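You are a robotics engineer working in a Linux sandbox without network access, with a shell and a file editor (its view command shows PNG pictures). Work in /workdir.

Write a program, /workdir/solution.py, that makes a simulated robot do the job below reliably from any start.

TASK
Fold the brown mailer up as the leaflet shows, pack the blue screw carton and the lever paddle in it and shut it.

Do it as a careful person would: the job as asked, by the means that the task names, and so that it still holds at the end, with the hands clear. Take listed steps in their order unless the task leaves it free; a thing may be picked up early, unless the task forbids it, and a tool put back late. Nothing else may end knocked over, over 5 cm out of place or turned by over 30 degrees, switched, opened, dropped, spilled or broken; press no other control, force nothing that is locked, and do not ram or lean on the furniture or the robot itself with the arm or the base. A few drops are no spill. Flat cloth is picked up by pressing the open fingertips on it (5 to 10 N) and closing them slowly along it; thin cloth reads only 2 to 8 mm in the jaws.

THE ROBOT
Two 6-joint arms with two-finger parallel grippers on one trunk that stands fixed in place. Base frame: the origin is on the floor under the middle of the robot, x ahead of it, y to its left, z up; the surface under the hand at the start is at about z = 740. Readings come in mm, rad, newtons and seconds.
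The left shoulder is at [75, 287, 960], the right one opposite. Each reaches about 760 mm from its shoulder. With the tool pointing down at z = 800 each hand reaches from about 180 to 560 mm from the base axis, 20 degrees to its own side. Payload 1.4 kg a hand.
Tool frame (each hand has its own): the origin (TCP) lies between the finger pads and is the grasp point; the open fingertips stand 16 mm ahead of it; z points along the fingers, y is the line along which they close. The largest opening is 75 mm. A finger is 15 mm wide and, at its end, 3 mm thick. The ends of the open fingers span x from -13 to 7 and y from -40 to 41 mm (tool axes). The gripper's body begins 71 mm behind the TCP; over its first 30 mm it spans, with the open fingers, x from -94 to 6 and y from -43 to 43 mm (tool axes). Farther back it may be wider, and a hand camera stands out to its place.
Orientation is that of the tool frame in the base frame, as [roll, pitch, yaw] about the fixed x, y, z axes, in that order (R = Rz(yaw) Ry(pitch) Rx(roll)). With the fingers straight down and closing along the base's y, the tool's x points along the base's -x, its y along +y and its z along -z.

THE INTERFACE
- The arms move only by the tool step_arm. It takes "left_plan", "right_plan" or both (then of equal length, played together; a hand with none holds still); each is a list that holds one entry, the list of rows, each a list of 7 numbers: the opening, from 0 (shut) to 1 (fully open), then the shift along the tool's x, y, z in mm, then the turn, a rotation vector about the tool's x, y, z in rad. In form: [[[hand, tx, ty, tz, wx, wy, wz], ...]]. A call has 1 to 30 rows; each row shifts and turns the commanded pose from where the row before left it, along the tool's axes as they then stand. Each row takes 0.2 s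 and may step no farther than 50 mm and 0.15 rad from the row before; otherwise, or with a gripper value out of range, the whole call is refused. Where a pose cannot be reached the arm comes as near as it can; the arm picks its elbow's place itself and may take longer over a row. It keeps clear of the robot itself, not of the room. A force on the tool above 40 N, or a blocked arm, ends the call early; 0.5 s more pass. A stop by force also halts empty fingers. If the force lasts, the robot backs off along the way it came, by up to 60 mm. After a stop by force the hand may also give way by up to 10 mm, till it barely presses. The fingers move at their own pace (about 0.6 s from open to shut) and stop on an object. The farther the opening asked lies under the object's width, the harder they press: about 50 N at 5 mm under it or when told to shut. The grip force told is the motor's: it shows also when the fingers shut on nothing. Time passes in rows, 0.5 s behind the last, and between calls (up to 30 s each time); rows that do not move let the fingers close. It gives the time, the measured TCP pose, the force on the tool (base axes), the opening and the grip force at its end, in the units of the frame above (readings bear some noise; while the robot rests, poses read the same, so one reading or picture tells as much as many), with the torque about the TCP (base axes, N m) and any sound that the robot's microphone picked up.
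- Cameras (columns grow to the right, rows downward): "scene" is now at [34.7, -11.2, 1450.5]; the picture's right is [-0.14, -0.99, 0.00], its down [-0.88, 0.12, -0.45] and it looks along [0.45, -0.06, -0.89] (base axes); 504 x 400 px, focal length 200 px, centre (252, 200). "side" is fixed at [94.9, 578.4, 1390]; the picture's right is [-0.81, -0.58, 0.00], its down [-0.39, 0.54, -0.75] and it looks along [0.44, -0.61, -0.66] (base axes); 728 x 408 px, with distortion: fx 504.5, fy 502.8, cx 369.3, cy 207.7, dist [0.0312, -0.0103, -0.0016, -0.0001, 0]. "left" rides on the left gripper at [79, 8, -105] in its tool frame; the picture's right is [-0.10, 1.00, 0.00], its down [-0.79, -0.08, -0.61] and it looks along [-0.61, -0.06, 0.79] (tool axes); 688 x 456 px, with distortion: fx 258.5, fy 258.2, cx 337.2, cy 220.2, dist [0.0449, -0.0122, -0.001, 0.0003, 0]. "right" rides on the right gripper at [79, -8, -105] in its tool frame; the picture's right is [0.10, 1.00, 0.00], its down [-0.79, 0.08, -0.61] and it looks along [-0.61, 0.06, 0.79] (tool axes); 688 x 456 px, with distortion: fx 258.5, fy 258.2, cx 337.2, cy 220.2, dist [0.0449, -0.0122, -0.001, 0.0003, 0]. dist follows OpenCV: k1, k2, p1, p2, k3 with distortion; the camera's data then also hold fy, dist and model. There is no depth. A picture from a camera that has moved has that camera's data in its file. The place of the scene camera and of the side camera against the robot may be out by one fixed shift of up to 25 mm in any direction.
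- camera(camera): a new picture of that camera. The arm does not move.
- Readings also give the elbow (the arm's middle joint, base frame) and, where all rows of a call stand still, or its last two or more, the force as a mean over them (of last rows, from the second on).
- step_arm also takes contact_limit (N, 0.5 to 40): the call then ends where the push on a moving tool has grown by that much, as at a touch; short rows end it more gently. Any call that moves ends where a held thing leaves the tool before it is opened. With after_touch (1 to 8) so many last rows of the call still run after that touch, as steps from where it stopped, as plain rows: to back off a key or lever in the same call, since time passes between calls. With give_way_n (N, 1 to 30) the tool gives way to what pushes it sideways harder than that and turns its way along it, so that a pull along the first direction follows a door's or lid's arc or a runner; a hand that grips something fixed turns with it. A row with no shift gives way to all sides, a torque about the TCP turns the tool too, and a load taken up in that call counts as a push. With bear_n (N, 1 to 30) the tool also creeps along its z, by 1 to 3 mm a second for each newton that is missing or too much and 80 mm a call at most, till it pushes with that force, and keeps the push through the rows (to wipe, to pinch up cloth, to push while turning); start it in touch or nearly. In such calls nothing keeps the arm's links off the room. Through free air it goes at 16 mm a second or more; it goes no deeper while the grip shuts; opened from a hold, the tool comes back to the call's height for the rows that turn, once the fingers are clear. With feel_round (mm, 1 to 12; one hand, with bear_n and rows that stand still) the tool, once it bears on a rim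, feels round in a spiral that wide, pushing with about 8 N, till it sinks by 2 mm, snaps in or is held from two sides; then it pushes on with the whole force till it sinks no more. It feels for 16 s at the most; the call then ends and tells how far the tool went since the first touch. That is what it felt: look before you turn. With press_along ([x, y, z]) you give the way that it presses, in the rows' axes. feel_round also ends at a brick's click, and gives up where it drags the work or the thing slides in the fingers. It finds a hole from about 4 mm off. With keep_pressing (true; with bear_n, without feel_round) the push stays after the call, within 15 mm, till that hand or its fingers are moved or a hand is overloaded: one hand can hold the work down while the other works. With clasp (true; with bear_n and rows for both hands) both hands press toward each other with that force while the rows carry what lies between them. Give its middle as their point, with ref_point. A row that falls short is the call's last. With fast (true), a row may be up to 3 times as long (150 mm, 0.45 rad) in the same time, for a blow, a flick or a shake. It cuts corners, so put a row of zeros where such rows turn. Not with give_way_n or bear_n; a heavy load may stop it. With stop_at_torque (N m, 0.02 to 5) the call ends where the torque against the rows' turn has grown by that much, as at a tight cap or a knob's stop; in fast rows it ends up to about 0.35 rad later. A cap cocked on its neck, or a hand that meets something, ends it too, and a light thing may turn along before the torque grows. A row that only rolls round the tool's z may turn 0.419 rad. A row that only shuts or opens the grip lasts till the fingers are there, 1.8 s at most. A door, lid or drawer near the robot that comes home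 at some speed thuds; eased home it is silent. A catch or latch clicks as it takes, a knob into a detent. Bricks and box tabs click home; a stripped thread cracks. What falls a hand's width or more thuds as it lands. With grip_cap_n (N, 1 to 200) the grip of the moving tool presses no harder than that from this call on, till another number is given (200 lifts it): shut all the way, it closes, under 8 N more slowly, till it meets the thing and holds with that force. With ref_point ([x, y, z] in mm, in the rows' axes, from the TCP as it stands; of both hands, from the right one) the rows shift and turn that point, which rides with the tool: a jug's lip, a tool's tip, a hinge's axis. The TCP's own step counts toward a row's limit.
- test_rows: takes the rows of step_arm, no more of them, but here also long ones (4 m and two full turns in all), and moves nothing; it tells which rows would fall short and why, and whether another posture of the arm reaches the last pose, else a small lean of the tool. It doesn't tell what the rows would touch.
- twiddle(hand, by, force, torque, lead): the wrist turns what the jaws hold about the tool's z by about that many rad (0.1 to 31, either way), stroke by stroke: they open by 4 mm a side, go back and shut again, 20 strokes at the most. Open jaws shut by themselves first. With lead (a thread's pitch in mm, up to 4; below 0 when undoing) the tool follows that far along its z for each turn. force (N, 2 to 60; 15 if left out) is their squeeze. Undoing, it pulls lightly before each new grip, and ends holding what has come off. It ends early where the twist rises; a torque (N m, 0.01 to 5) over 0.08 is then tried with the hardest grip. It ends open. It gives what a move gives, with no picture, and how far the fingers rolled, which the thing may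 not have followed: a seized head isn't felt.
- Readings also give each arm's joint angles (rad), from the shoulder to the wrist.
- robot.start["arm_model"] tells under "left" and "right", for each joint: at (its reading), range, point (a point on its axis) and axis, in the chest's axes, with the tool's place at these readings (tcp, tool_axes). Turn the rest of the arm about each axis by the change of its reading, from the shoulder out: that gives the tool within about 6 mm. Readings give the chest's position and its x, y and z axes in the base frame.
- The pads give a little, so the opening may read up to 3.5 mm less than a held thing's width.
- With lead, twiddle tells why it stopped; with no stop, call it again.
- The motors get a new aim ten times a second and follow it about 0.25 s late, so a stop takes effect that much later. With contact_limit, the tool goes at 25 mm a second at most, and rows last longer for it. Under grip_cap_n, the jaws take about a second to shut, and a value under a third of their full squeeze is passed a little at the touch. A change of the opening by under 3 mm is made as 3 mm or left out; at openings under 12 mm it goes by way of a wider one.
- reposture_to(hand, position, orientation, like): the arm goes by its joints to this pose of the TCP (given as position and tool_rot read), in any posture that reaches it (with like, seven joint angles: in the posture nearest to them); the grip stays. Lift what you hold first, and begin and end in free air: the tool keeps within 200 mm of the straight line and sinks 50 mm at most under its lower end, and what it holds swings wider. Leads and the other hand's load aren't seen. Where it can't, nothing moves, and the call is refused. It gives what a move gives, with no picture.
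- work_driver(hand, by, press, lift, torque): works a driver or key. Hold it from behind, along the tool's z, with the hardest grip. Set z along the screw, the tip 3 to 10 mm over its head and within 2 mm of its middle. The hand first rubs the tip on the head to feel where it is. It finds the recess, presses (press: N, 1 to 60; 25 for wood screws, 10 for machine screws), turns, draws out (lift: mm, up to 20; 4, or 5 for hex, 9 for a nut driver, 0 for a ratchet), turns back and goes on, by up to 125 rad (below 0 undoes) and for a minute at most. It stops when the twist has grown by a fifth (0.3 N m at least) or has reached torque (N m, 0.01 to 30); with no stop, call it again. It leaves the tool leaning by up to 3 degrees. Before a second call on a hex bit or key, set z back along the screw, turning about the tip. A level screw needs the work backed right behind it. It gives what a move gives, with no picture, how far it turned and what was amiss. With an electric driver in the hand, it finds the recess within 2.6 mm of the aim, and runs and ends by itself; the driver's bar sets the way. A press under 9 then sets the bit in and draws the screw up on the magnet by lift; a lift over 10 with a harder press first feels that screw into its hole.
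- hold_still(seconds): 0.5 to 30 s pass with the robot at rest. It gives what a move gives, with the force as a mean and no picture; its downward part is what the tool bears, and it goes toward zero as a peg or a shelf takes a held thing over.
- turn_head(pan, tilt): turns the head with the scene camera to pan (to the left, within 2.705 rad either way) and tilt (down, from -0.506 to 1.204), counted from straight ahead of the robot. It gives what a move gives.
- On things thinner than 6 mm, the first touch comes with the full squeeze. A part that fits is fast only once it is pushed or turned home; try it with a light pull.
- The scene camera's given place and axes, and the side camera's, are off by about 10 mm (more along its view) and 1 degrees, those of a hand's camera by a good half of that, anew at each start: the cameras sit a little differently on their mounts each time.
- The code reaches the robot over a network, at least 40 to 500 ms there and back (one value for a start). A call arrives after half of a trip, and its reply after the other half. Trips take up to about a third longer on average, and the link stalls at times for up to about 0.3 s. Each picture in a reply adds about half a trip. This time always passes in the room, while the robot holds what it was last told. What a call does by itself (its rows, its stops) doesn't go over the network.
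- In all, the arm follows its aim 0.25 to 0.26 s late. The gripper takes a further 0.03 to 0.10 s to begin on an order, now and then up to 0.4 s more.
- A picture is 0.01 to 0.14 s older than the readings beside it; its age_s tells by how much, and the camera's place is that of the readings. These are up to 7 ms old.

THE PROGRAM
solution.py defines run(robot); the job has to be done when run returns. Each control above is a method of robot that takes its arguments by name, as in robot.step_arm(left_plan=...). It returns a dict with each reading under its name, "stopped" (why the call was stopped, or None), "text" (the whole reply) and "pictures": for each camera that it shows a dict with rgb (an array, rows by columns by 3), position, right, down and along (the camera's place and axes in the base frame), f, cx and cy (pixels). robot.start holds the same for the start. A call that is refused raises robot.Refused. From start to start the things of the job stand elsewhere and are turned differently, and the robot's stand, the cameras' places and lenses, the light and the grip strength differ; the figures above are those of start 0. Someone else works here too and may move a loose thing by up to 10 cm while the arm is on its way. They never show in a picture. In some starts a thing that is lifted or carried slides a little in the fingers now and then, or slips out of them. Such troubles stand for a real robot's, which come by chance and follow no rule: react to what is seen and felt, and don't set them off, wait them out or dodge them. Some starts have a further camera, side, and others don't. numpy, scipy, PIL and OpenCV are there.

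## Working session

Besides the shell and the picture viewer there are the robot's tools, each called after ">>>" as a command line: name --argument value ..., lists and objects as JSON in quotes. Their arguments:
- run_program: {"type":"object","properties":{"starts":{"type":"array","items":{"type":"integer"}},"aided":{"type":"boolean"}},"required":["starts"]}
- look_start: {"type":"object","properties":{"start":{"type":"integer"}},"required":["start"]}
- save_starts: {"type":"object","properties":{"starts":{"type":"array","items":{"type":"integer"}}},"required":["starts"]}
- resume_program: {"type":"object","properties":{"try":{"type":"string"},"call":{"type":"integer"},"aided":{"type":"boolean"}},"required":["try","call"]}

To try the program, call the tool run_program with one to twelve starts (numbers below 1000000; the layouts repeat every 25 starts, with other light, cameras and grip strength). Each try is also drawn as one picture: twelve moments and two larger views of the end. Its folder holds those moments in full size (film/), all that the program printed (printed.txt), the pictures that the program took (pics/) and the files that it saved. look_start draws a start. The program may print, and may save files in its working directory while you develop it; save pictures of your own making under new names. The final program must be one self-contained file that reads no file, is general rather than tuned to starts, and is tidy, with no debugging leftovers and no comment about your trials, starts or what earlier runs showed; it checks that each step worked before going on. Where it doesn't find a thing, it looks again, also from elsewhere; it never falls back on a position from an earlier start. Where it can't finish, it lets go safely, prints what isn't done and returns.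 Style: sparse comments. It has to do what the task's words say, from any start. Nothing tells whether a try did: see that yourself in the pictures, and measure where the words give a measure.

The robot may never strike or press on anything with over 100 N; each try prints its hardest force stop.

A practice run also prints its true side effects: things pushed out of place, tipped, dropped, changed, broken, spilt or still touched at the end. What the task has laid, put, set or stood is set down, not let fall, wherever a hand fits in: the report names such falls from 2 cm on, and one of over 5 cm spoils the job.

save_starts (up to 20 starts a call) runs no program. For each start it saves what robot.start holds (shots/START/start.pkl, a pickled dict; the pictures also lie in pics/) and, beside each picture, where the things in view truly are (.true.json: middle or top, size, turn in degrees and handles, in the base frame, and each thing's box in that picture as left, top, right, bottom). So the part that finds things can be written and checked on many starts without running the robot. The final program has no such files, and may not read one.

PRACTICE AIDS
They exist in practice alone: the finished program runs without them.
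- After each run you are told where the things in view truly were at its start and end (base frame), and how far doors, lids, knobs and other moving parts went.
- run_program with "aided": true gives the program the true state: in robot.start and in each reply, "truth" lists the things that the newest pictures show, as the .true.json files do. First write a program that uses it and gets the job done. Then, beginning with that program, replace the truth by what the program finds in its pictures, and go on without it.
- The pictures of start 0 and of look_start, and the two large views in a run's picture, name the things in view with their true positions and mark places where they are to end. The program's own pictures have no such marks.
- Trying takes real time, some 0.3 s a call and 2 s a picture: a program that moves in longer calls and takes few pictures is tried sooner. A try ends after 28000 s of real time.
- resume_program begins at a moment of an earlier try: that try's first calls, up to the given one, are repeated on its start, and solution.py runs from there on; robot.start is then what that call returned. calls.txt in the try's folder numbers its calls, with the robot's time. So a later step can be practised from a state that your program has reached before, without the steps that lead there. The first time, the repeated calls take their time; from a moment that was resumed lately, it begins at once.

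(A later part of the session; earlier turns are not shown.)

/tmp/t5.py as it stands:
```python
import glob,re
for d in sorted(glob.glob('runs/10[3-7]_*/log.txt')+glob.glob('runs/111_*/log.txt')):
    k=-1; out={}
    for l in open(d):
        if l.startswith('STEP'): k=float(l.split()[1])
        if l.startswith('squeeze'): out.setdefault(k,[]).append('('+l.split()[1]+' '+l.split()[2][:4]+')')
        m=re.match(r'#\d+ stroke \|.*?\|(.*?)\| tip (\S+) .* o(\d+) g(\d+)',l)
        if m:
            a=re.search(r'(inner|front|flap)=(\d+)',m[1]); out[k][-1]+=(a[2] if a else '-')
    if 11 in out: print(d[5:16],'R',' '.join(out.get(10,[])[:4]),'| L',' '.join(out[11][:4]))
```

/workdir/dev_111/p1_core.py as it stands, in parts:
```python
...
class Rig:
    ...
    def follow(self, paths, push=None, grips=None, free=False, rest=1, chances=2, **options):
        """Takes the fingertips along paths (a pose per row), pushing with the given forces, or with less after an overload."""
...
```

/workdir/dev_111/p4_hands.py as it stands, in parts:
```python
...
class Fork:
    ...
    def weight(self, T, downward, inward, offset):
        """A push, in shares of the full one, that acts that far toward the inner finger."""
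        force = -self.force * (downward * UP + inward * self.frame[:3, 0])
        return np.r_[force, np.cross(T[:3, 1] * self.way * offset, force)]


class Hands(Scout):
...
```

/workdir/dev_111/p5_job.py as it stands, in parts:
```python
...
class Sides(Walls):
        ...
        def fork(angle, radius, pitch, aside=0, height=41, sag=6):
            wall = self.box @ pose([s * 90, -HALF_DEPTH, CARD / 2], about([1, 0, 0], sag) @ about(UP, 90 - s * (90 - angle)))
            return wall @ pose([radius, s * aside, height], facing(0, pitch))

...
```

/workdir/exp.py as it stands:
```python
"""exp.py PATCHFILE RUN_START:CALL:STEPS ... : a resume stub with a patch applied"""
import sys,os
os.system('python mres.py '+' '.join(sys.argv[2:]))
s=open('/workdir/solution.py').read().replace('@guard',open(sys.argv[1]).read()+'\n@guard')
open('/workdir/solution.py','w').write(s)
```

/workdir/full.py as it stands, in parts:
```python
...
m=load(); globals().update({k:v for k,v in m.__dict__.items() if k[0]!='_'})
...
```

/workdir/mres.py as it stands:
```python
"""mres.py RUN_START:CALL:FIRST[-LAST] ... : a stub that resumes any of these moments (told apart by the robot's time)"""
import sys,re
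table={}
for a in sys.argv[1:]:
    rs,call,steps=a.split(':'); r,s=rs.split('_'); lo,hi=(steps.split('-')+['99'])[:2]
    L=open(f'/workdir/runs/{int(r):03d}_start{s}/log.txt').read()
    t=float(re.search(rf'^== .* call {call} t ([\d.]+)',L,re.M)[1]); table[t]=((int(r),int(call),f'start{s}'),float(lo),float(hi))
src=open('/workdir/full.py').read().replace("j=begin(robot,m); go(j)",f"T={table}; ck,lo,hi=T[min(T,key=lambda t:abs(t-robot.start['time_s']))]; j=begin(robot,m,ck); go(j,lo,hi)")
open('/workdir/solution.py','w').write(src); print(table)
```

```bash
cd /workdir && cat full.py && sed -n 1,200p dev/harness.py 2>/dev/null | head -150; ls runs/111_start76 | head -30
```

```text
import sys; sys.path.insert(0,'/workdir/dev')
from harness import *
m=load(); globals().update({k:v for k,v in m.__dict__.items() if k[0]!='_'})
@guard
def run(robot):
    j=begin(robot,m); go(j)
"""dev only: builds the program from its parts, adds checkpoints, logging and debug pictures"""
import os, sys, pickle, types, glob, time, traceback
import numpy as np
np.set_printoptions(precision=1,suppress=True,linewidth=220)
def load():
    m=types.ModuleType('prog'); sys.modules['prog']=m; m.note=note; m.dbg=dbg; m.mark=mark; m.DRY=DRY; m.report=report; m.shot=shot
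    for f in sorted(glob.glob('/workdir/dev/p[0-9]_*.py')): exec(compile(open(f).read(),f,'exec'),m.__dict__)
    return m
LOG=[None]
def note(*a):
    s=' '.join(str(round(float(x),1)) if isinstance(x,(float,np.floating)) else str(x) for x in a)
    if LOG[0] is None: print(s)
    else: LOG[0].write(s+'\n'); LOG[0].flush()
class Wrap:
    def __init__(s,robot,n=0): s.r=robot; s.n=n; s.start=robot.start; s.Refused=robot.Refused; s.truth=robot.start.get('truth'); s.last=__import__('collections').defaultdict(int,robot.start); s.T={}
    def __getattr__(s,k):
        f=getattr(s.r,k)
        def g(**kw):
            prev=s.last; t=time.time(); r=f(**kw); s.n+=1; a=s.T.setdefault(k,[0,0,0]); a[0]+=1; a[1]+=time.time()-t; a[2]+=r.get('time_s',s.last.get('time_s',0))-s.last.get('time_s',0); TIMES.update(s.T)
            if r.get('truth'): s.truth=r['truth']; KNOW.update({t['name']:t for t in r['truth']})
            if 'time_s' in r: s.last=r
            for key in r:
                if key not in KNOWN and key!='stops so far' and not key.startswith('stopped') and not key.startswith(('left_','right_')) and 'joints allow' not in key: note('  [',s.n,key,':',r[key],']')
            if r.get('stopped'): note('  [',s.n,'STOPPED',r['stopped'][:70],'forces before',prev['left_contact_force'],prev['right_contact_force'],'after',r['left_contact_force'],r['right_contact_force'],']')
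            return r
        return g
KNOWN={'stopped','text','time_s','chest position','chest axes','head pan, tilt','truth','pictures','taken'}
def short(n): return n.replace('brown mailer ','').replace('right ','R').replace('left ','L').replace(' wall','').replace('front ear','fe').replace('back ear','be').replace('lid wing','wing')
def state(job,tag='',cams=('scene',)):
    """takes pictures (so the truth is fresh) and logs the true angles"""
    if DRY[0]: return {}
    T={t['name']:t for t in job.robot.truth or []} if not cams else {}
    for c in cams:
        p=job.look({'left':job.left,'right':job.right}.get(c)); SHOTS.append((f'{job.robot.n} {tag}',p.rgb,c))
        for t in job.robot.truth or []: T[t['name']]=t
        KNOW.update({t['name']:t for t in job.robot.truth or []})
        pickle.dump(([p],dict(KNOW),job.box,dict(job.angles),None,getattr(job,'gauge',None),set(job.slack)),open(f'obs_{job.robot.n}.pkl','wb'))
    m=T.get('brown mailer',{})
    D=sys.modules['prog'].inv(job.box)@true_box(job) if m else np.eye(4)
    return f"#{job.robot.n} {tag} | box {D[0,3]:.0f} {D[1,3]:.0f} {sys.modules['prog'].yaw_of(D):.0f}"+(f" tilt {m.get('tilt')}" if m.get('tilt') else '')+' | '+line()
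SHOTS=[]; KNOW={}; TIMES={}
def sheet():
    import cv2
    if not SHOTS: return
    ims=[]
    for tag,rgb,c in SHOTS:
        rgb=np.asarray(rgb)
        if c=='scene': rgb=rgb[90:290,110:394]
        elif c!='side': rgb=rgb[60:340,130:544]
        im=cv2.resize(rgb,(560,380),interpolation=cv2.INTER_CUBIC); im=(255*(im/255.)**0.8).astype(np.uint8)
        cv2.putText(im,tag,(5,20),0,0.6,(255,255,0),2); ims.append(im)
    for k in range(0,len(ims),12):
        P=ims[k:k+12]; P+=[P[0]*0]*(-len(P)%3)
        cv2.imwrite(f'sheet{k//12}.jpg',np.vstack([np.hstack(P[i:i+3]) for i in range(0,len(P),3)])[:,:,::-1],[1,88])
def mark(job,name):
    if DRY[0]: return
    w=job.robot; job.robot=None
    pickle.dump((job,w.n),open(f'ck_{w.n}.pkl','wb')); job.robot=w
    note('==',name,'call',w.n,'t',w.last.get('time_s'))
def begin(robot,m,ck=None):
    LOG[0]=open('log.txt','w')
    if ck is None: job=m.Job(Wrap(robot))
    else: job,n=pickle.load(open(glob.glob(f'/workdir/runs/{ck[0]:03d}_*{ck[2] if ck[2:] else str()}/ck_{ck[1]}.pkl')[0],'rb')); job.robot=Wrap(robot,n)
    JOB[0]=job; return job
JOB=[None]
def guard(f):
    def run(robot):
        t=time.time()
        try: f(robot)
        except Exception: note(traceback.format_exc()[-900:])
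        finally: sheet(); JOB[0] and mark(JOB[0],'end'); note('real s',time.time()-t,{k:np.round(v) for k,v in TIMES.items()})
    return run
DRY=[False]; ROWS=[0]; TRACE=[]

def dbg(tag,arm=None,frame=None,cams=()):
    """logs true angles and the arm's tip (and tilt) in a frame"""
    j=JOB[0]; m=sys.modules['prog']
    if DRY[0]: return
    T=state(j,tag,cams)
    if arm is not None:
        F=m.inv(j.box if frame is None else frame); P=F@arm.tip(); G=F@arm.goal; r=lambda v:' '.join(f'{x:.0f}' for x in v)
        T+=f" | tip {r(P[:3,3])} off {r(P[:3,3]-G[:3,3])} F {r(F[:3,:3]@(np.linalg.solve(arm.jacobian(arm.q,m.TIP)[1].T,arm.lag()*m.STIFFNESS*1000))[:3])} o{arm.opening:.0f} g{j.robot.last[arm.name+'_grip_force']:.0f}"
    note(T)
def true(name,default=0):
    return next((t['now'] for n,t in KNOW.items() if short(n)==name),default)
KEY={'front':'front wall','back':'back wall','lid':'lid','tuck':'tuck flap'}
for s_,w_ in ((1,'right'),(-1,'left')):
    KEY.update({('front ear',s_):w_+' front ear',('back ear',s_):w_+' back ear',('wing',s_):w_+' lid wing',('outer',s_):w_+' outer wall',('rim',s_):w_+' wall top',('inner',s_):w_+' inner wall'})
def true_box(job):
    m=sys.modules['prog']; b=KNOW['brown mailer']; return getattr(job,'gauge',np.eye(4))@m.flat(*b['centre'][:2],b['yaw'])
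def gauge(job):
    m=sys.modules['prog']
    if 'brown mailer' in KNOW:
        job.gauge=np.eye(4); job.gauge=job.box@m.inv(true_box(job)); note('gauge',job.box[:2,3]-KNOW['brown mailer']['centre'][:2],m.yaw_of(job.gauge),'edge',job.edge)
def report(job,pictures,fit,loose):
    m=sys.modules['prog']; n=job.robot.n
    for p in pictures: p.cache=p.small=None
    pickle.dump((pictures,dict(KNOW),job.box,dict(job.angles),loose,getattr(job,'gauge',None),set(job.slack)),open(f'obs_{n}.pkl','wb'))
    SHOTS.append((f'{n} obs',pictures[0].rgb,'scene'))
    if 'brown mailer' not in KNOW: return note(f'#{n} obs',fit.box[:2,3],m.yaw_of(fit.box),'share',int(fit.share*100),{k:round(fit.angles[k]) for k in loose or ()})
    D=m.inv(true_box(job))@fit.box; M=m.inv(job.box)@fit.box
    note(f'#{n} obs err',D[:2,3],m.yaw_of(D),'moved',M[:2,3],m.yaw_of(M),'share',int(fit.share*100),' '.join(f"{short(KEY[k])}:{fit.angles[k]:.0f}/{true(short(KEY[k])):.0f}" for k in loose or ()),'|',line())
def line():
    return ' '.join(f"{short(n)}={t['now']:.0f}" for n,t in sorted(KNOW.items()) if 'now' in t and abs(t['now'])>1.5 and abs(t['now']-LASTLINE.get(n,0))>1.5 and not LASTLINE.update({n:t['now']}))
LASTLINE={}
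def shot(job,arm):
    if DRY[0]: return
    p=job.look(arm); SHOTS.append((f'{job.robot.n} shot',p.rgb,arm.name)); pickle.dump(([p],dict(KNOW),job.box,dict(job.angles),None,getattr(job,'gauge',None),set(job.slack)),open(f'obs_{job.robot.n}.pkl','wb'))
WANT={2:{'front':24},4:{'tuck flap':10},5:{'back':66},6:{'front':70},8:{'Lbe':60,'Lfe':60},9:{'Rbe':60,'Rfe':60},10:{'Rwall top':74},11:{'Lwall top':74},14:{'Lwing':95,'Rwing':95}}
SHOW={2:['front'],3:['front'],4:['tuck flap'],5:['back','lid'],6:['front','back'],7:['front','back'],8:['Lbe','Lfe','back','front'],9:['Rbe','Rfe','back','front'],10:['Rwall top','Rinner','Router'],11:['Lwall top','Linner','Louter','Rwall top'],14:['Lwing','Rwing','tuck flap','lid'],15:['lid','tuck flap','Lwing','Rwing']}
def go(j,first=-1,last=99,strict=True):
    """runs the job's steps first..last; stops where the truth shows a failure"""
    if first<0: j.ensure(*j.steps()[0]); j.ensure(*j.steps()[1]); gauge(j); mark(j,'cal')
    for k,step in enumerate(j.steps()[2:],-4):
        k=k if k>1 else (k+4)/5
        if first<=k<=last:
            note('STEP',k); j.ensure(*step)
            note('END',f"{k}@{j.robot.last['time_s']:.0f}",*[f'{true(n):.0f}' for n in SHOW.get(k,())])
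            for n,v in WANT.get(k,{}).items():
                if strict and KNOW and true(n)<v: return note('ABORT',n,true(n))
calls.txt
ck_0.pkl
ck_107.pkl
ck_123.pkl
ck_146.pkl
ck_166.pkl
ck_175.pkl
ck_203.pkl
ck_235.pkl
ck_294.pkl
ck_3.pkl
ck_352.pkl
ck_409.pkl
ck_43.pkl
ck_45.pkl
ck_458.pkl
ck_47.pkl
ck_517.pkl
ck_573.pkl
ck_61.pkl
ck_77.pkl
ck_79.pkl
ck_98.pkl
film
film.png
log.txt
obs_107.pkl
obs_109.pkl
obs_130.pkl
obs_146.pkl
```

```bash
cd /workdir && sed -n 130,476p dev/p1_core.py
```

```text
        self.opening = 75.0
        self.goal = self.tip()

    def chain(self, q):
        T, axes, points = np.eye(4), [], []
        for R, p, a in zip(turn(self.axes * (q - self.zero)[:, None]), self.points, self.axes):
            axes.append(T[:3, :3] @ a)
            points.append(T[:3, :3] @ p + T[:3, 3])
            T = T @ pose(p - R @ p, R)
        return T @ self.home, np.array(axes), np.array(points)

    def jacobian(self, q, point=(0, 0, 0)):
        T, axes, points = self.chain(q)
        T = T @ pose(point)
        return T, np.vstack([np.cross(axes, T[:3, 3] - points).T, axes.T])

    def footing(self, cal):
        centre = pose([400, 0, 800])
        return centre @ nudge(cal[:6]) @ inv(centre)

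    def lag(self):
        return self.aim - self.q

    def links(self, q=None, lag=None, cal=None):
        """Joint angles of the links: the readings, less the gears' play, plus the offsets."""
        q, lag = self.q if q is None else q, self.lag() if lag is None else lag
        cal = self.cal if cal is None else cal
        return q + (cal[6:12] - np.r_[cal[18:21], 0, 0, 0] * np.tanh(lag / 0.005)) / 1000

    def tool(self, q=None, lag=None, cal=None):
        cal = self.cal if cal is None else cal
        return self.footing(cal) @ self.chain(self.links(q, lag, cal))[0]

    def tip(self):
        return self.tool() @ pose(TIP)

    def camera(self, q=None, lag=None, cal=None):
        cal = self.cal if cal is None else cal
        return self.tool(q, lag, cal) @ self.mount @ nudge(cal[12:18])

    def solve(self, T, q):
        """Link angles that put the fingertips at T, and how far they miss."""
        T = inv(self.footing(self.cal)) @ T
        limits = self.range + self.cal[6:12, None] / 1000 + [0.05, -0.05]
        limits[2, 0] = BENT_ELBOW
        weight = np.array([1, 1, 1, 200, 200, 200.0])
        for _ in range(50):
            F, J = self.jacobian(q, TIP)
            error = np.r_[T[:3, 3] - F[:3, 3], turn_of(T[:3, :3] @ F[:3, :3].T)] * weight
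            if np.linalg.norm(error) < 0.05:
                break
            J = J * weight[:, None]
            step = np.linalg.solve(J.T @ J + 25 * np.eye(6), J.T @ error)
            q = np.clip(q + step * min(1, 0.4 / np.abs(step).max()), limits[:, 0], limits[:, 1])
        return q, np.linalg.norm(error)

    def reaches(self, T, berth=0):
        """Whether the fingertips get to T with camera and wrist clear of the robot's own platform."""
        q, miss = self.solve(T, self.links())
        F, axes, points = self.chain(q)
        wrist = apply(F, [-44, 0, -166])
        parts = np.array([(F @ self.mount)[:3, 3], wrist, points[3], wrist + 68 * unit(axes[4] * (axes[4] @ (points[4] - wrist)))])
        return miss < 1 and np.all(np.linalg.norm(np.maximum(parts[:, ::2] - PLATFORM, 0), axis=1) - berth > (22, 36, 36, 36))

    def bearing(self, spot):
        d = np.asarray(spot)[:2] - self.points[0, :2]
        return np.degrees(np.arctan2(d[1], d[0]))

    def leaning(self, spot, heading, lean=0, sway=0, room=0):
        """A pose with the fingers leant away from the shoulder, and further if the reach needs it."""
        out = about(UP, self.bearing(spot))
        for extra in range(0, 70, 3):
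            T = pose(spot, out @ about([1, 0, 0], sway) @ about([0, -1, 0], lean + extra) @ out.T @ facing(heading))
            if self.reaches(T) and self.reaches(raised(T, room)):
                return T
        raise Failed(f"the {self.name} hand cannot reach {np.round(spot)}")

    def eased(self, T):
        """T, tipped away from the shoulder as far as the reach needs."""
        axis = about(UP, self.bearing(T[:3, 3])) @ [0, -1, 0]
        for extra in range(0, 70, 3):
            P = pose(T[:3, 3], about(axis, extra) @ T[:3, :3])
            if self.reaches(raised(P, 10)):
                return P
        raise Failed(f"the {self.name} hand cannot reach {np.round(T[:3, 3])}")

    def near(self, T):
        """The reachable pose that is nearest to T."""
        return self.footing(self.cal) @ self.chain(self.solve(T, self.links())[0])[0] @ pose(TIP)

    def above(self, T, height):
        return self.eased(raised(T, TABLE + height - T[2, 3]))

    def load(self, q):
        T, J = self.jacobian(q, [-44, 0, -130])
        return np.array([1, 0.35 + 0.65 * abs(J[2, 1]) / 380, 1, 1, 1, 1])

    def strength(self, T, most=30):
        """How hard the soft joints can press down at T before the arm counts as blocked."""
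        q = self.solve(T, self.links())[0]
        J = self.jacobian(q, TIP)[1]
        give = J[:3] @ (J[2] / 1000 / STIFFNESS)
        return min(most, 100 / np.linalg.norm(give))

    def aims(self, path, pushes):
        """Motor aims along a path of fingertip poses, leading each joint by its friction."""
        q = self.links()
        extreme, way, out = q.copy(), np.zeros(6), []
        slack = np.array([1.2, 1.5, 1.5, 3, 4, 6]) / 1000
        play = np.r_[self.cal[18:21], 0, 0, 0] / 1000
        for T, push in zip(path, pushes):
            q, miss = self.solve(T, q)
            if miss > 12:
                raise Failed(f"the {self.name} hand cannot reach {np.round(T[:3, 3])}")
            moved = q - extreme
            way = np.where(np.abs(moved) > slack, np.sign(moved), way)
            extreme = np.where(moved * way > 0, q, extreme)
            ahead, behind = self.drag[1] * self.load(q) + play, self.drag[-1] * self.load(q) - play
            lead = np.where(way > 0, ahead, np.where(way < 0, behind, np.clip(self.lag(), 0.6 * behind, 0.6 * ahead)))
            lead += self.jacobian(q, TIP)[1][:len(push)].T @ push / 1000 / STIFFNESS
            out.append(np.clip(q - self.cal[6:12] / 1000 + lead, self.range[:, 0] + 0.004, self.range[:, 1] - 0.004))
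        self.way = way
        return out

    def learn(self, before):
        """Updates the friction from a move through free air."""
        lag = self.lag() / self.load(self.q)
        for j in range(6):
            way = int(self.way[j])
            if way and (self.q[j] - before[j]) * way > 0.004 and 0.3 < lag[j] / self.drag[way][j] < 2.2:
                self.drag[way][j] += 0.3 * (lag[j] - self.drag[way][j])


class Rig:
    """Both arms and the cameras."""

    def __init__(self, robot):
        self.robot = robot
        self.left, self.right = Arm("left", robot.start), Arm("right", robot.start)
        self.arms = (self.left, self.right)
        self.clicks = 0

    def arm_at(self, side):
        return self.left if side > 0 else self.right

    def take(self, reply):
        for arm in self.arms:
            arm.q = np.array(reply[arm.name + "_joint angles"])[JOINTS]
            arm.opening = reply[arm.name + "_opening"]
        self.clicks += str(reply.get("heard")).count("click")
        return reply

    def send(self, aims, grips=None, carrying=False, **options):
        """Plays motor aims, one per row, for one or both arms."""
        grips = grips or {}
        rows, last, origin = {arm: [] for arm in aims}, {arm: arm.sent for arm in aims}, []
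        for i in range(max(map(len, aims.values()))):
            new = {arm: arm.chain(q[min(i, len(q) - 1)])[0] for arm, q in aims.items()}
            parts = 1 + max(int(max(d / 49, a / 0.147)) for d, a in (gap(last[arm], new[arm]) for arm in aims))
            for arm in aims:
                if arm in grips:
                    arm.grip = grips[arm][min(i, len(grips[arm]) - 1)]
                steps = [between(last[arm], new[arm], k / parts) for k in range(parts + 1)]
                for A, B in zip(steps, steps[1:]):
                    D = inv(A) @ B
                    rows[arm].append([float(v) for v in np.r_[arm.grip, D[:3, 3], turn_of(D[:3, :3])]])
            last, origin = new, origin + [i] * parts
        for k in range(0, len(origin), 30):
            reply = self.take(self.robot.step_arm(**{arm.name + "_plan": [r[k:k + 30]] for arm, r in rows.items()}, **options))
            trouble = reply["stopped"] or next((f"{key}: {reply[key]}" for key in reply if "out of reach" in key), None)
            if not trouble:
                continue
            holders = [arm for arm in self.arms if arm.press and arm not in aims and reply["stopped"]]
            self.resync(self.arms if reply["stopped"] else [self.anchor(arm, reply) for arm in aims])
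            for arm in holders:
                self.bear(arm, arm.press)
            row = re.search(r"rows? (\d+)", trouble)
            i = origin[min(k + int(row[1]) - 1 if row else k + 29, len(origin) - 1)]
            if "left the tool" in trouble and carrying:
                raise Failed("the hand has lost its load")
            if not ("left the tool" in trouble or any(arm.name in trouble for arm in holders)):
                raise Stopped(trouble, origin[-1] + 1 - i)
            aims, grips = ({arm: v[min(i, len(v) - 1):] for arm, v in d.items()} for d in (aims, grips))
            return self.send(aims, grips, carrying, **options)
        for arm, q in aims.items():
            arm.sent, arm.aim = last[arm], q[-1]

    def bear(self, arm, force):
        """Presses down where the fingertips stand, and keeps that up."""
        arm.press = 0
        for share in (0.6, 1, 1):
            self.follow({arm: [arm.tip()]}, push={arm: -share * force * UP})
        arm.press = force

    def anchor(self, arm, reply):
        """Sets the arm's command to where the arm stands."""
        with suppress(self.robot.Refused):
            self.take(self.robot.reposture_to(hand=arm.name, position=reply[arm.name + "_position"],
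                                              orientation=reply[arm.name + "_tool_rot"], like=reply[arm.name + "_joint angles"]))
        return arm

    def resync(self, arms):
        for arm in arms:
            arm.aim, arm.sent = arm.q.copy(), arm.chain(arm.q)[0]
            arm.goal = arm.tip()

    def follow(self, paths, push=None, grips=None, free=False, rest=1, chances=2, **options):
        """Takes the fingertips along paths (a pose per row), pushing with the given forces, or with less after an overload."""
        aims, before, forces = {}, {}, {}
        for arm, path in paths.items():
            force = (push or {}).get(arm, np.zeros(3))
            forces[arm] = np.broadcast_to(force, (len(path), np.shape(force)[-1]))
            aims[arm] = arm.aims(path, forces[arm])
            aims[arm] += aims[arm][-1:] * rest
            before[arm] = arm.q
        try:
            self.send(aims, grips, **options)
        except Stopped as stop:
            if stop.short and not push:
                misses = {arm: [moved(arm.goal, T) for T in path] for arm, path in paths.items()}
                onward = {arm: path[min(np.argmin(misses[arm]) + 3, len(path) - 1):] for arm, path in paths.items()}
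                if max(miss[-1] for miss in misses.values()) < 20:
                    return
                if chances:
                    grips = grips and {arm: v[-1:] for arm, v in grips.items()}
                    detour = {arm: [arm.near(pose([25, 0, 10]) @ arm.goal)] * (stop.cramped and arm.name in str(stop)) for arm in paths}
                    paths = {arm: self.line(arm.goal, detour[arm] + path, 40) for arm, path in onward.items()}
                    return self.follow(paths, None, grips, False, rest, chances - 1, **options)
            if not (chances and push and len(paths) == 1):
                raise
            i = min(len(aims[arm]) - stop.rows_left, len(path) - 1)
            ramp = self.line(arm.goal, [path[i]] * 3, 6)
            shares = np.clip(np.arange(len(ramp) + len(path) - i) - len(ramp) + 3, 0, 4)[:, None] / 5
            rows = np.r_[[i] * len(ramp), i:len(path)]
            grips = grips and {arm: [grips[arm][min(k, len(grips[arm]) - 1)] for k in rows]}
            return self.follow({arm: ramp + path[i:]}, {arm: shares * forces[arm][rows]}, grips, False, rest, chances - 1, **options)
        for arm, path in paths.items():
            arm.goal = path[-1]
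            if free:
                arm.learn(before[arm])

    def line(self, start, poses, step):
        path = []
        for B in poses:
            distance, angle = gap(start, B)
            count = max(1, int(np.ceil(max(distance / step, angle / min(0.13, step / 100)))))
            path += [between(start, B, (i + 1) / count) for i in range(count)]
            start = B
        return path

    def move(self, goals, step=40, free=True, exact=0, **options):
        """Straight lines through one or more poses for each arm; exact is a tolerance in mm."""
        paths = {arm: self.line(arm.goal, T if isinstance(T, list) else [T], step) for arm, T in goals.items()}
        self.follow(paths, free=free, **options)
        for _ in range(3 if exact else 0):
            off = {arm: [arm.goal] for arm in goals if gap(arm.tip(), arm.goal)[0] > exact}
            if not off:
                break
            self.trim(off)

    def travel(self, goals, **options):
        """Goes by the joints, rising on the way where the fingertips would dip."""
        paths = {}
        for arm, poses in goals.items():
            paths[arm], start = [], arm.goal
            a = arm.solve(start, arm.links())[0]
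            for end in poses if isinstance(poses, list) else [poses]:
                b = arm.solve(end, a)[0]
                distance, angle = gap(start, end)
                count = 1 + int(max(distance / 40, angle / 0.125))
                for t in np.arange(1, count) / count:
                    T = arm.footing(arm.cal) @ arm.chain(a + (b - a) * t)[0] @ pose(TIP)
                    lifted = raised(T, max(0, min(start[2, 3], end[2, 3]) - T[2, 3]))
                    paths[arm].append(lifted if arm.solve(lifted, a + (b - a) * t)[1] < 5 else T)
                paths[arm].append(end)
                a, start = b, end
        self.follow(paths, free=True, **options)

    def trim(self, arms):
        aims = {}
        for arm in arms:
            miss = arm.solve(arm.goal, arm.links())[0] - arm.links()
            fresh = arm.aims([arm.goal], np.zeros((1, 3)))[0]
            onward = (miss * arm.lag() > 0) & (np.abs(arm.lag()) > 0.5 * np.abs(fresh - arm.q - miss))
            aims[arm] = [np.where(onward, arm.aim + miss, fresh)] * 2
        self.send(aims)

    def jaws(self, grips, **options):
        self.send({arm: [arm.aim] * 2 for arm in grips}, {arm: [g] for arm, g in grips.items()}, **options)

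    def look(self, arm=None):
        name = arm.name if arm else "scene"
        picture = Picture(self.robot.camera(camera=name)["pictures"][name])
        if arm:
            T, J = arm.jacobian(arm.q)
            now = picture.place @ inv(arm.mount)
            arm.q = arm.q + np.linalg.solve(J, np.r_[now[:3, 3] - T[:3, 3], turn_of(now[:3, :3] @ T[:3, :3].T)])
            picture.arm, picture.q, picture.lag, picture.place = arm, arm.q.copy(), arm.lag(), arm.camera()
        return picture


# ---------------------------------------------------------------- pictures

class Picture:
    arm = cache = small = None

    def __init__(self, data):
        self.rgb = np.asarray(data["rgb"])
        self.focal = np.array([data["f"], data.get("fy", data["f"])])
        self.centre = np.array([data["cx"], data["cy"]])
        self.dist = np.array(data.get("dist", [0] * 5), float)
        axes = Rotation.from_matrix(np.array([data["right"], data["down"], data["along"]]).T).as_matrix()
        self.place = pose(data["position"], axes)

    def project(self, P, place=None):
        T = self.place if place is None else place
        c = (np.asarray(P, float) - T[:3, 3]) @ T[:3, :3]
        x, y = (c[..., i] / np.maximum(c[..., 2], 1e-2) for i in (0, 1))
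        k1, k2, p1, p2, _ = self.dist
        r = np.minimum(x * x + y * y, 3.2)
        k = 1 + k1 * r + k2 * r * r
        xy = np.stack([x * k + 2 * p1 * x * y + p2 * (r + 2 * x * x), y * k + p1 * (r + 2 * y * y) + 2 * p2 * x * y], -1)
        return self.centre + self.focal * xy

    def sample(self, image, uv, outside=np.nan):
        uv = np.clip(uv, -1e4, 1e4).astype(np.float32)
        return cv2.remap(image, uv[..., 0], uv[..., 1], cv2.INTER_LINEAR, borderValue=(outside,) * 3)

    def channels(self):
        """Brightness, red over blue, and that ratio relative to the card's, as told from the table's."""
        if self.cache is None:
            rgb = cv2.GaussianBlur(self.rgb.astype(np.float32), (0, 0), 0.7)
            light, red = rgb.mean(2) + 8, rgb[..., 0] - rgb[..., 2]
            warmth = np.where(light > 70, red / light, np.nan)
            table = self.sample(warmth, self.project(np.mgrid[340:660:8, -560:560:8, TABLE:TABLE + 1].T[0]))
            table = table[table < 0.05]
            self.cache = light, red, red / light - 0.64 - (np.percentile(table, 35) if table.size > 50 else -0.2)
        return self.cache

    def kinds(self):
        """A small map of the picture, 1 on card and -1 on the table, and its scale."""
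        if self.small is None:
            light, _, tone = self.channels()
            kinds = ((tone > -0.22) & (light > 30)) - 1.0 * ((tone < -0.55) & (light > 60))
            zoom = 0.5 if self.arm else 1
            self.small = cv2.resize(kinds, None, fx=zoom, fy=zoom, interpolation=cv2.INTER_AREA), zoom
        return self.small
```

```bash
cd /workdir && cat > /tmp/pa.py <<'E'
_st=m.Hands.stroke
def stroke(self,arm,fork,top):
    dbg('squeezed',arm,fork.frame,cams=('left','side') if 'side' in self.robot.start['pictures'] else ('left','scene'))
    width=arm.opening
    for seg in ([0,4],[9,15],[21,28]):
        path=[fork(0,fork.floor,a,width) for a in seg]
        self.follow({arm: path}, push={arm: [fork.weight(T, 1, 0.16, width / 2) for T in path]}, grips={arm: [(width - 14) / 75]})
        dbg(f'stroke {seg}',arm,fork.frame,cams=('left','scene'))
    raise SystemExit
m.Hands.stroke=stroke
E
python exp.py /tmp/pa.py 111_76:294:11-11; ls runs/111_start76/pics | head -3; ls runs/111_start76/pics | grep -c side; python /tmp/t5.py 2>&1 | tail -45
```

```text
{557.2: ((111, 294, 'start76'), 11.0, 11.0)}
000_left.json
000_left.png
000_right.json
2
105_start28 R (-2.5 68.8)31 (-2.5 68.2)42 | L (-2.5 71.7)22 (-2.5 69.4)36
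105_start30 R (-2.5 67.6)29 (-2.5 65.5)41 | L (-2.5 69.6)30 (-2.5 66.1)41
105_start35 R (-2.5 67.3)30 (-2.5 65.5)42 | L (-2.5 68.8)30 (-2.5 68.0)38
105_start44 R (-2.5 71.1)28 (-2.5 68.0)38 | L (-2.5 68.2)32 (-2.5 64.9)43
105_start46 R (-2.5 69.0)28 (-2.5 68.1)42 | L (-2.5 70.5)20 (-2.5 69.9)33 (-2.5 67.5)44
105_start48 R (-2.5 69.9)28 (-2.5 67.5)41 | L (-2.5 67.5)29 (-2.5 65.7)42
105_start49 R (-2.5 68.3)27 (-2.5 67.7)41 | L (-2.5 70.4)21 (-2.5 69.4)34
107_start55 R (-2.5 68.9)27 (-2.5 71.1)34 | L (-2.5 69.2)28 (-2.5 69.7)41
107_start57 R (-2.5 67.9)28 (-2.5 67.4)40 | L (-2.5 69.4)30 (-2.5 67.2)44
107_start60 R (-2.5 69.2)28 (-2.5 67.8)42 | L (-2.5 69.2)30 (-2.5 67.5)43
107_start63 R (-2.5 67.9)29 (-2.5 65.4)41 | L (-2.5 68.8)30 (-2.5 70.1)38 (-2.5 67.0)45
107_start64 R (-2.5 70.2)29 (-2.5 67.6)43 | L (-2.5 67.3)31 (-2.5 64.2)43
107_start65 R (-2.5 69.3)28 (-2.5 67.6)43 | L (-2.5 69.1)30 (-2.5 65.9)43
107_start66 R (-2.5 67.9)28 (-2.5 67.9)41 | L (-2.5 70.2)20 (-2.5 68.4)34 (-2.5 69.9)41
107_start67 R (-2.5 69.9)29 (-2.5 72.0)35 | L (-2.5 68.9)31 (-2.5 69.7)42
107_start68 R (-2.5 69.4)- (-4.2 64.0)- (-5.9 61.6)- (-2.5 67.5)33 | L (-2.5 70.2)29 (-2.5 67.5)43
111_start59 R (-2.5 68.4)31 (-2.5 64.8)42 | L (-2.5 68.1)29 (-2.5 67.5)41
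111_start61 R (-2.5 69.1)30 (-2.5 67.3)45 | L (-2.5 70.7)20 (-2.5 70.4)31
111_start69 R (-2.5 68.8)28 (-2.5 67.6)42 | L (-2.5 68.4)31 (-2.5 66.8)43
111_start70 R (-2.5 70.8)20 (-2.5 70.0)35 | L (-2.5 68.0)31 (-2.5 65.6)43
111_start71 R (-4.2 64.5)31 (-2.5 63.2)38 | L (-2.5 67.8)29 (-2.5 67.0)42 (-2.5 67.5)48
111_start73 R (-2.5 68.8)28 (-2.5 67.7)41 | L (-2.5 70.6)32 (-2.5 67.7)45
111_start74 R (-2.5 68.8)28 (-2.5 69.2)42 | L (-2.5 69.2)29 (-2.5 68.5)41
111_start75 R (-2.5 71.2)20 (-2.5 70.1)34 | L (-2.5 70.6)20 (-2.5 69.9)35
111_start76 R (-2.5 67.3)30 (-2.5 66.5)42 | L (-2.5 68.2)- (-4.2 67.0)- (-5.9 62.2)- (-2.5 69.8)-
111_start77 R (-2.5 69.3)28 (-2.5 71.3)39 | L (-2.5 68.5)28 (-2.5 67.1)41
111_start78 R (-2.5 68.6)29 (-2.5 69.4)39 | L (-2.5 68.6)30 (-2.5 67.1)44
111_start79 R (-2.5 68.3)28 (-2.5 69.9)36 | L (-2.5 68.6)31 (-2.5 67.5)42
```

>>> resume_program --try "111_start76" --call 294 --aided true

```text
start 76: the program ran to its end; ended at 584 s after 27 calls; force stops 0; side effects: spares right side is still touched; spares right inner is still touched; spares left inner is still touched; picture: runs/112_start76/film.png
truly, at the start (base frame, mm): brown mailer middle [423.0, -30.0, 741.0], turned -71.0 degrees; blue screw carton middle [521.0, 347.0, 750.0], turned 57.0 degrees; brown mailer inside top [427.0, -29.0, 743.0], turned -71.0 degrees; lever paddle middle [348.0, -388.0, 748.0], turned -156.0 degrees; brown mailer left front ear middle [303.0, 49.0, 741.0], turned to -0.0 degrees (shut 90.0, open 0.0); brown mailer left wall top middle [370.0, 122.0, 741.0], turned to 0.0 degrees (shut 90.0, open 0.0); brown mailer left outer wall middle [382.0, 89.0, 741.0], turned to -0.0 degrees (shut 90.0, open 0.0); brown mailer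 left inner wall middle [358.0, 156.0, 741.0], turned to 0.0 degrees (shut 90.0, open 0.0); brown mailer right front ear middle [379.0, -168.0, 741.0], turned to -0.0 degrees (shut 90.0, open 0.0); brown mailer left back ear middle [468.0, 107.0, 741.0], turned to 0.0 degrees (shut 90.0, open 0.0); brown mailer front wall middle [340.0, -60.0, 741.0], turned to 0.0 degrees (shut 90.0, open 0.0); brown mailer right outer wall middle [465.0, -149.0, 741.0], turned to -0.0 degrees (shut 90.0, open 0.0); brown mailer back wall middle [508.0, -1.0, 741.0], turned to -0.0 degrees (shut 90.0, open 0.0); brown mailer right wall top middle [477.0, -183.0, 741.0], turned to 0.0 degrees (shut 90.0, open 0.0); brown mailer right inner wall middle [489.0, -216.0, 741.0], turned to 0.0 degrees (shut 90.0, open 0.0); brown mailer left lid wing middle [555.0, 128.0, 741.0], turned to 0.0 degrees (shut 90.0, open 0.0)
truly, at the end (base frame, mm): brown mailer middle [387.0, 0.0, 742.0], turned -89.0 degrees; blue screw carton middle [381.0, 461.0, 750.0], turned 1.0 degrees; brown mailer inside top [391.0, 0.0, 743.0], turned -89.0 degrees; lever paddle middle [348.0, -388.0, 748.0], turned -156.0 degrees; brown mailer right inner wall middle [389.0, -86.0, 775.0], turned to 93.9 degrees (shut 90.0, open 0.0); brown mailer right outer wall middle [389.0, -93.0, 774.0], turned to 89.8 degrees (shut 90.0, open 0.0); brown mailer right wall top middle [389.0, -90.0, 807.0], turned to 86.5 degrees (shut 90.0, open 0.0); brown mailer right front ear middle [356.0, -90.0, 773.0], turned to 89.5 degrees (shut 90.0, open 0.0); brown mailer right back ear middle [420.0, -89.0, 773.0], turned to 89.5 degrees (shut 90.0, open 0.0); brown mailer left inner wall middle [382.0, 197.0, 741.0], turned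 to 0.5 degrees (shut 90.0, open 0.0); brown mailer left wall top middle [383.0, 162.0, 741.0], turned to -0.4 degrees (shut 90.0, open 0.0); brown mailer left outer wall middle [384.0, 126.0, 742.0], turned to -0.1 degrees (shut 90.0, open 0.0); brown mailer left front ear middle [351.0, 95.0, 773.0], turned to 76.7 degrees (shut 90.0, open 0.0); brown mailer front wall middle [329.0, -1.0, 774.0], turned to 88.1 degrees (shut 90.0, open 0.0); brown mailer back wall middle [443.0, 2.0, 774.0], turned to 90.3 degrees (shut 90.0, open 0.0); brown mailer right lid wing middle [465.0, -104.0, 858.0], turned to 0.1 degrees (shut 90.0, open 0.0)
truly, parts that move: brown mailer left front ear turns from 90 (shut) to 0 (open) degrees: -0 at the start, -68.7 to 156 on the way, 76.7 at the end; brown mailer left wall top turns from 90 (shut) to 0 (open) degrees: 0 at the start, -0.4 to 0 on the way, -0.4 at the end; brown mailer left outer wall turns from 90 (shut) to 0 (open) degrees: -0 at the start, -0.2 to 0.8 on the way, -0.1 at the end; brown mailer left inner wall turns from 90 (shut) to 0 (open) degrees: 0 at the start, 0 to 0.5 on the way, 0.5 at the end; brown mailer right front ear turns from 90 (shut) to 0 (open) degrees: -0 at the start, -62.2 to 154.7 on the way, 89.5 at the end; brown mailer left back ear turns from 90 (shut) to 0 (open) degrees: 0 at the start, -47.5 to 167.9 on the way, 67.7 at the end; brown mailer front wall turns from 90 (shut) to 0 (open) degrees: 0 at the start, 0 to 158.3 on the way, 88.1 at the end; brown mailer right outer wall turns from 90 (shut) to 0 (open) degrees: -0 at the start, -0.1 to 90.4 on the way, 89.8 at the end
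```

```bash
cd /workdir && cat runs/112_start76/log.txt | cut -c1-200; ls runs/112_start76
```

```text
STEP 11
== roll the left side call 294 t 557.2
#297 pinched side wall | box -0 -1 1 | back=90 front=88 Lbe=68 Lfe=77 lid=-21 Rbe=90 Rfe=90 Rinner=94 Router=90 Rwall top=87 | tip 89 -2 29 off -1 -2 -1 F 3 -2 -6 o9 g30
#298 slid | box 1 -1 1 |  | tip 88 -2 30 off -1 -2 -0 F -0 -1 -6 o9 g30
#302 obs err [-1.5  0.2] 0.2 moved [-0.7 -1.3] 1.0 share 48  | 
#304 obs err [-0.9  0.2] 0.1 moved [ 0.6 -0. ] -0.1 share 72  | 
lift 14 25
squeeze -2.5 68.7
#312 squeezed | box 1 -0 -0 |  | tip 34 -2 1 off 0 -2 -0 F -10 -7 -27 o69 g9
#315 stroke [0, 4] | box 1 -0 -0 |  | tip 28 -2 6 off -6 -2 1 F -9 -6 -26 o56 g0
#318 stroke [9, 15] | box 1 -0 -0 |  | tip 26 -2 12 off -7 -2 0 F -12 -7 -27 o55 g0
#321 stroke [21, 28] | box 1 -0 -0 |  | tip 21 -3 21 off -9 -3 2 F -14 -9 -28 o55 g0
== end call 321 t 583.4
real s 41.4 {'step_arm': array([17., 34., 26.]), 'camera': array([10.,  5.,  0.])}
calls.txt
ck_294.pkl
ck_321.pkl
film
film.png
log.txt
obs_302.pkl
obs_304.pkl
obs_311.pkl
obs_312.pkl
obs_314.pkl
obs_315.pkl
obs_317.pkl
obs_318.pkl
obs_320.pkl
obs_321.pkl
pics
printed.txt
sheet0.jpg
solution.py
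```

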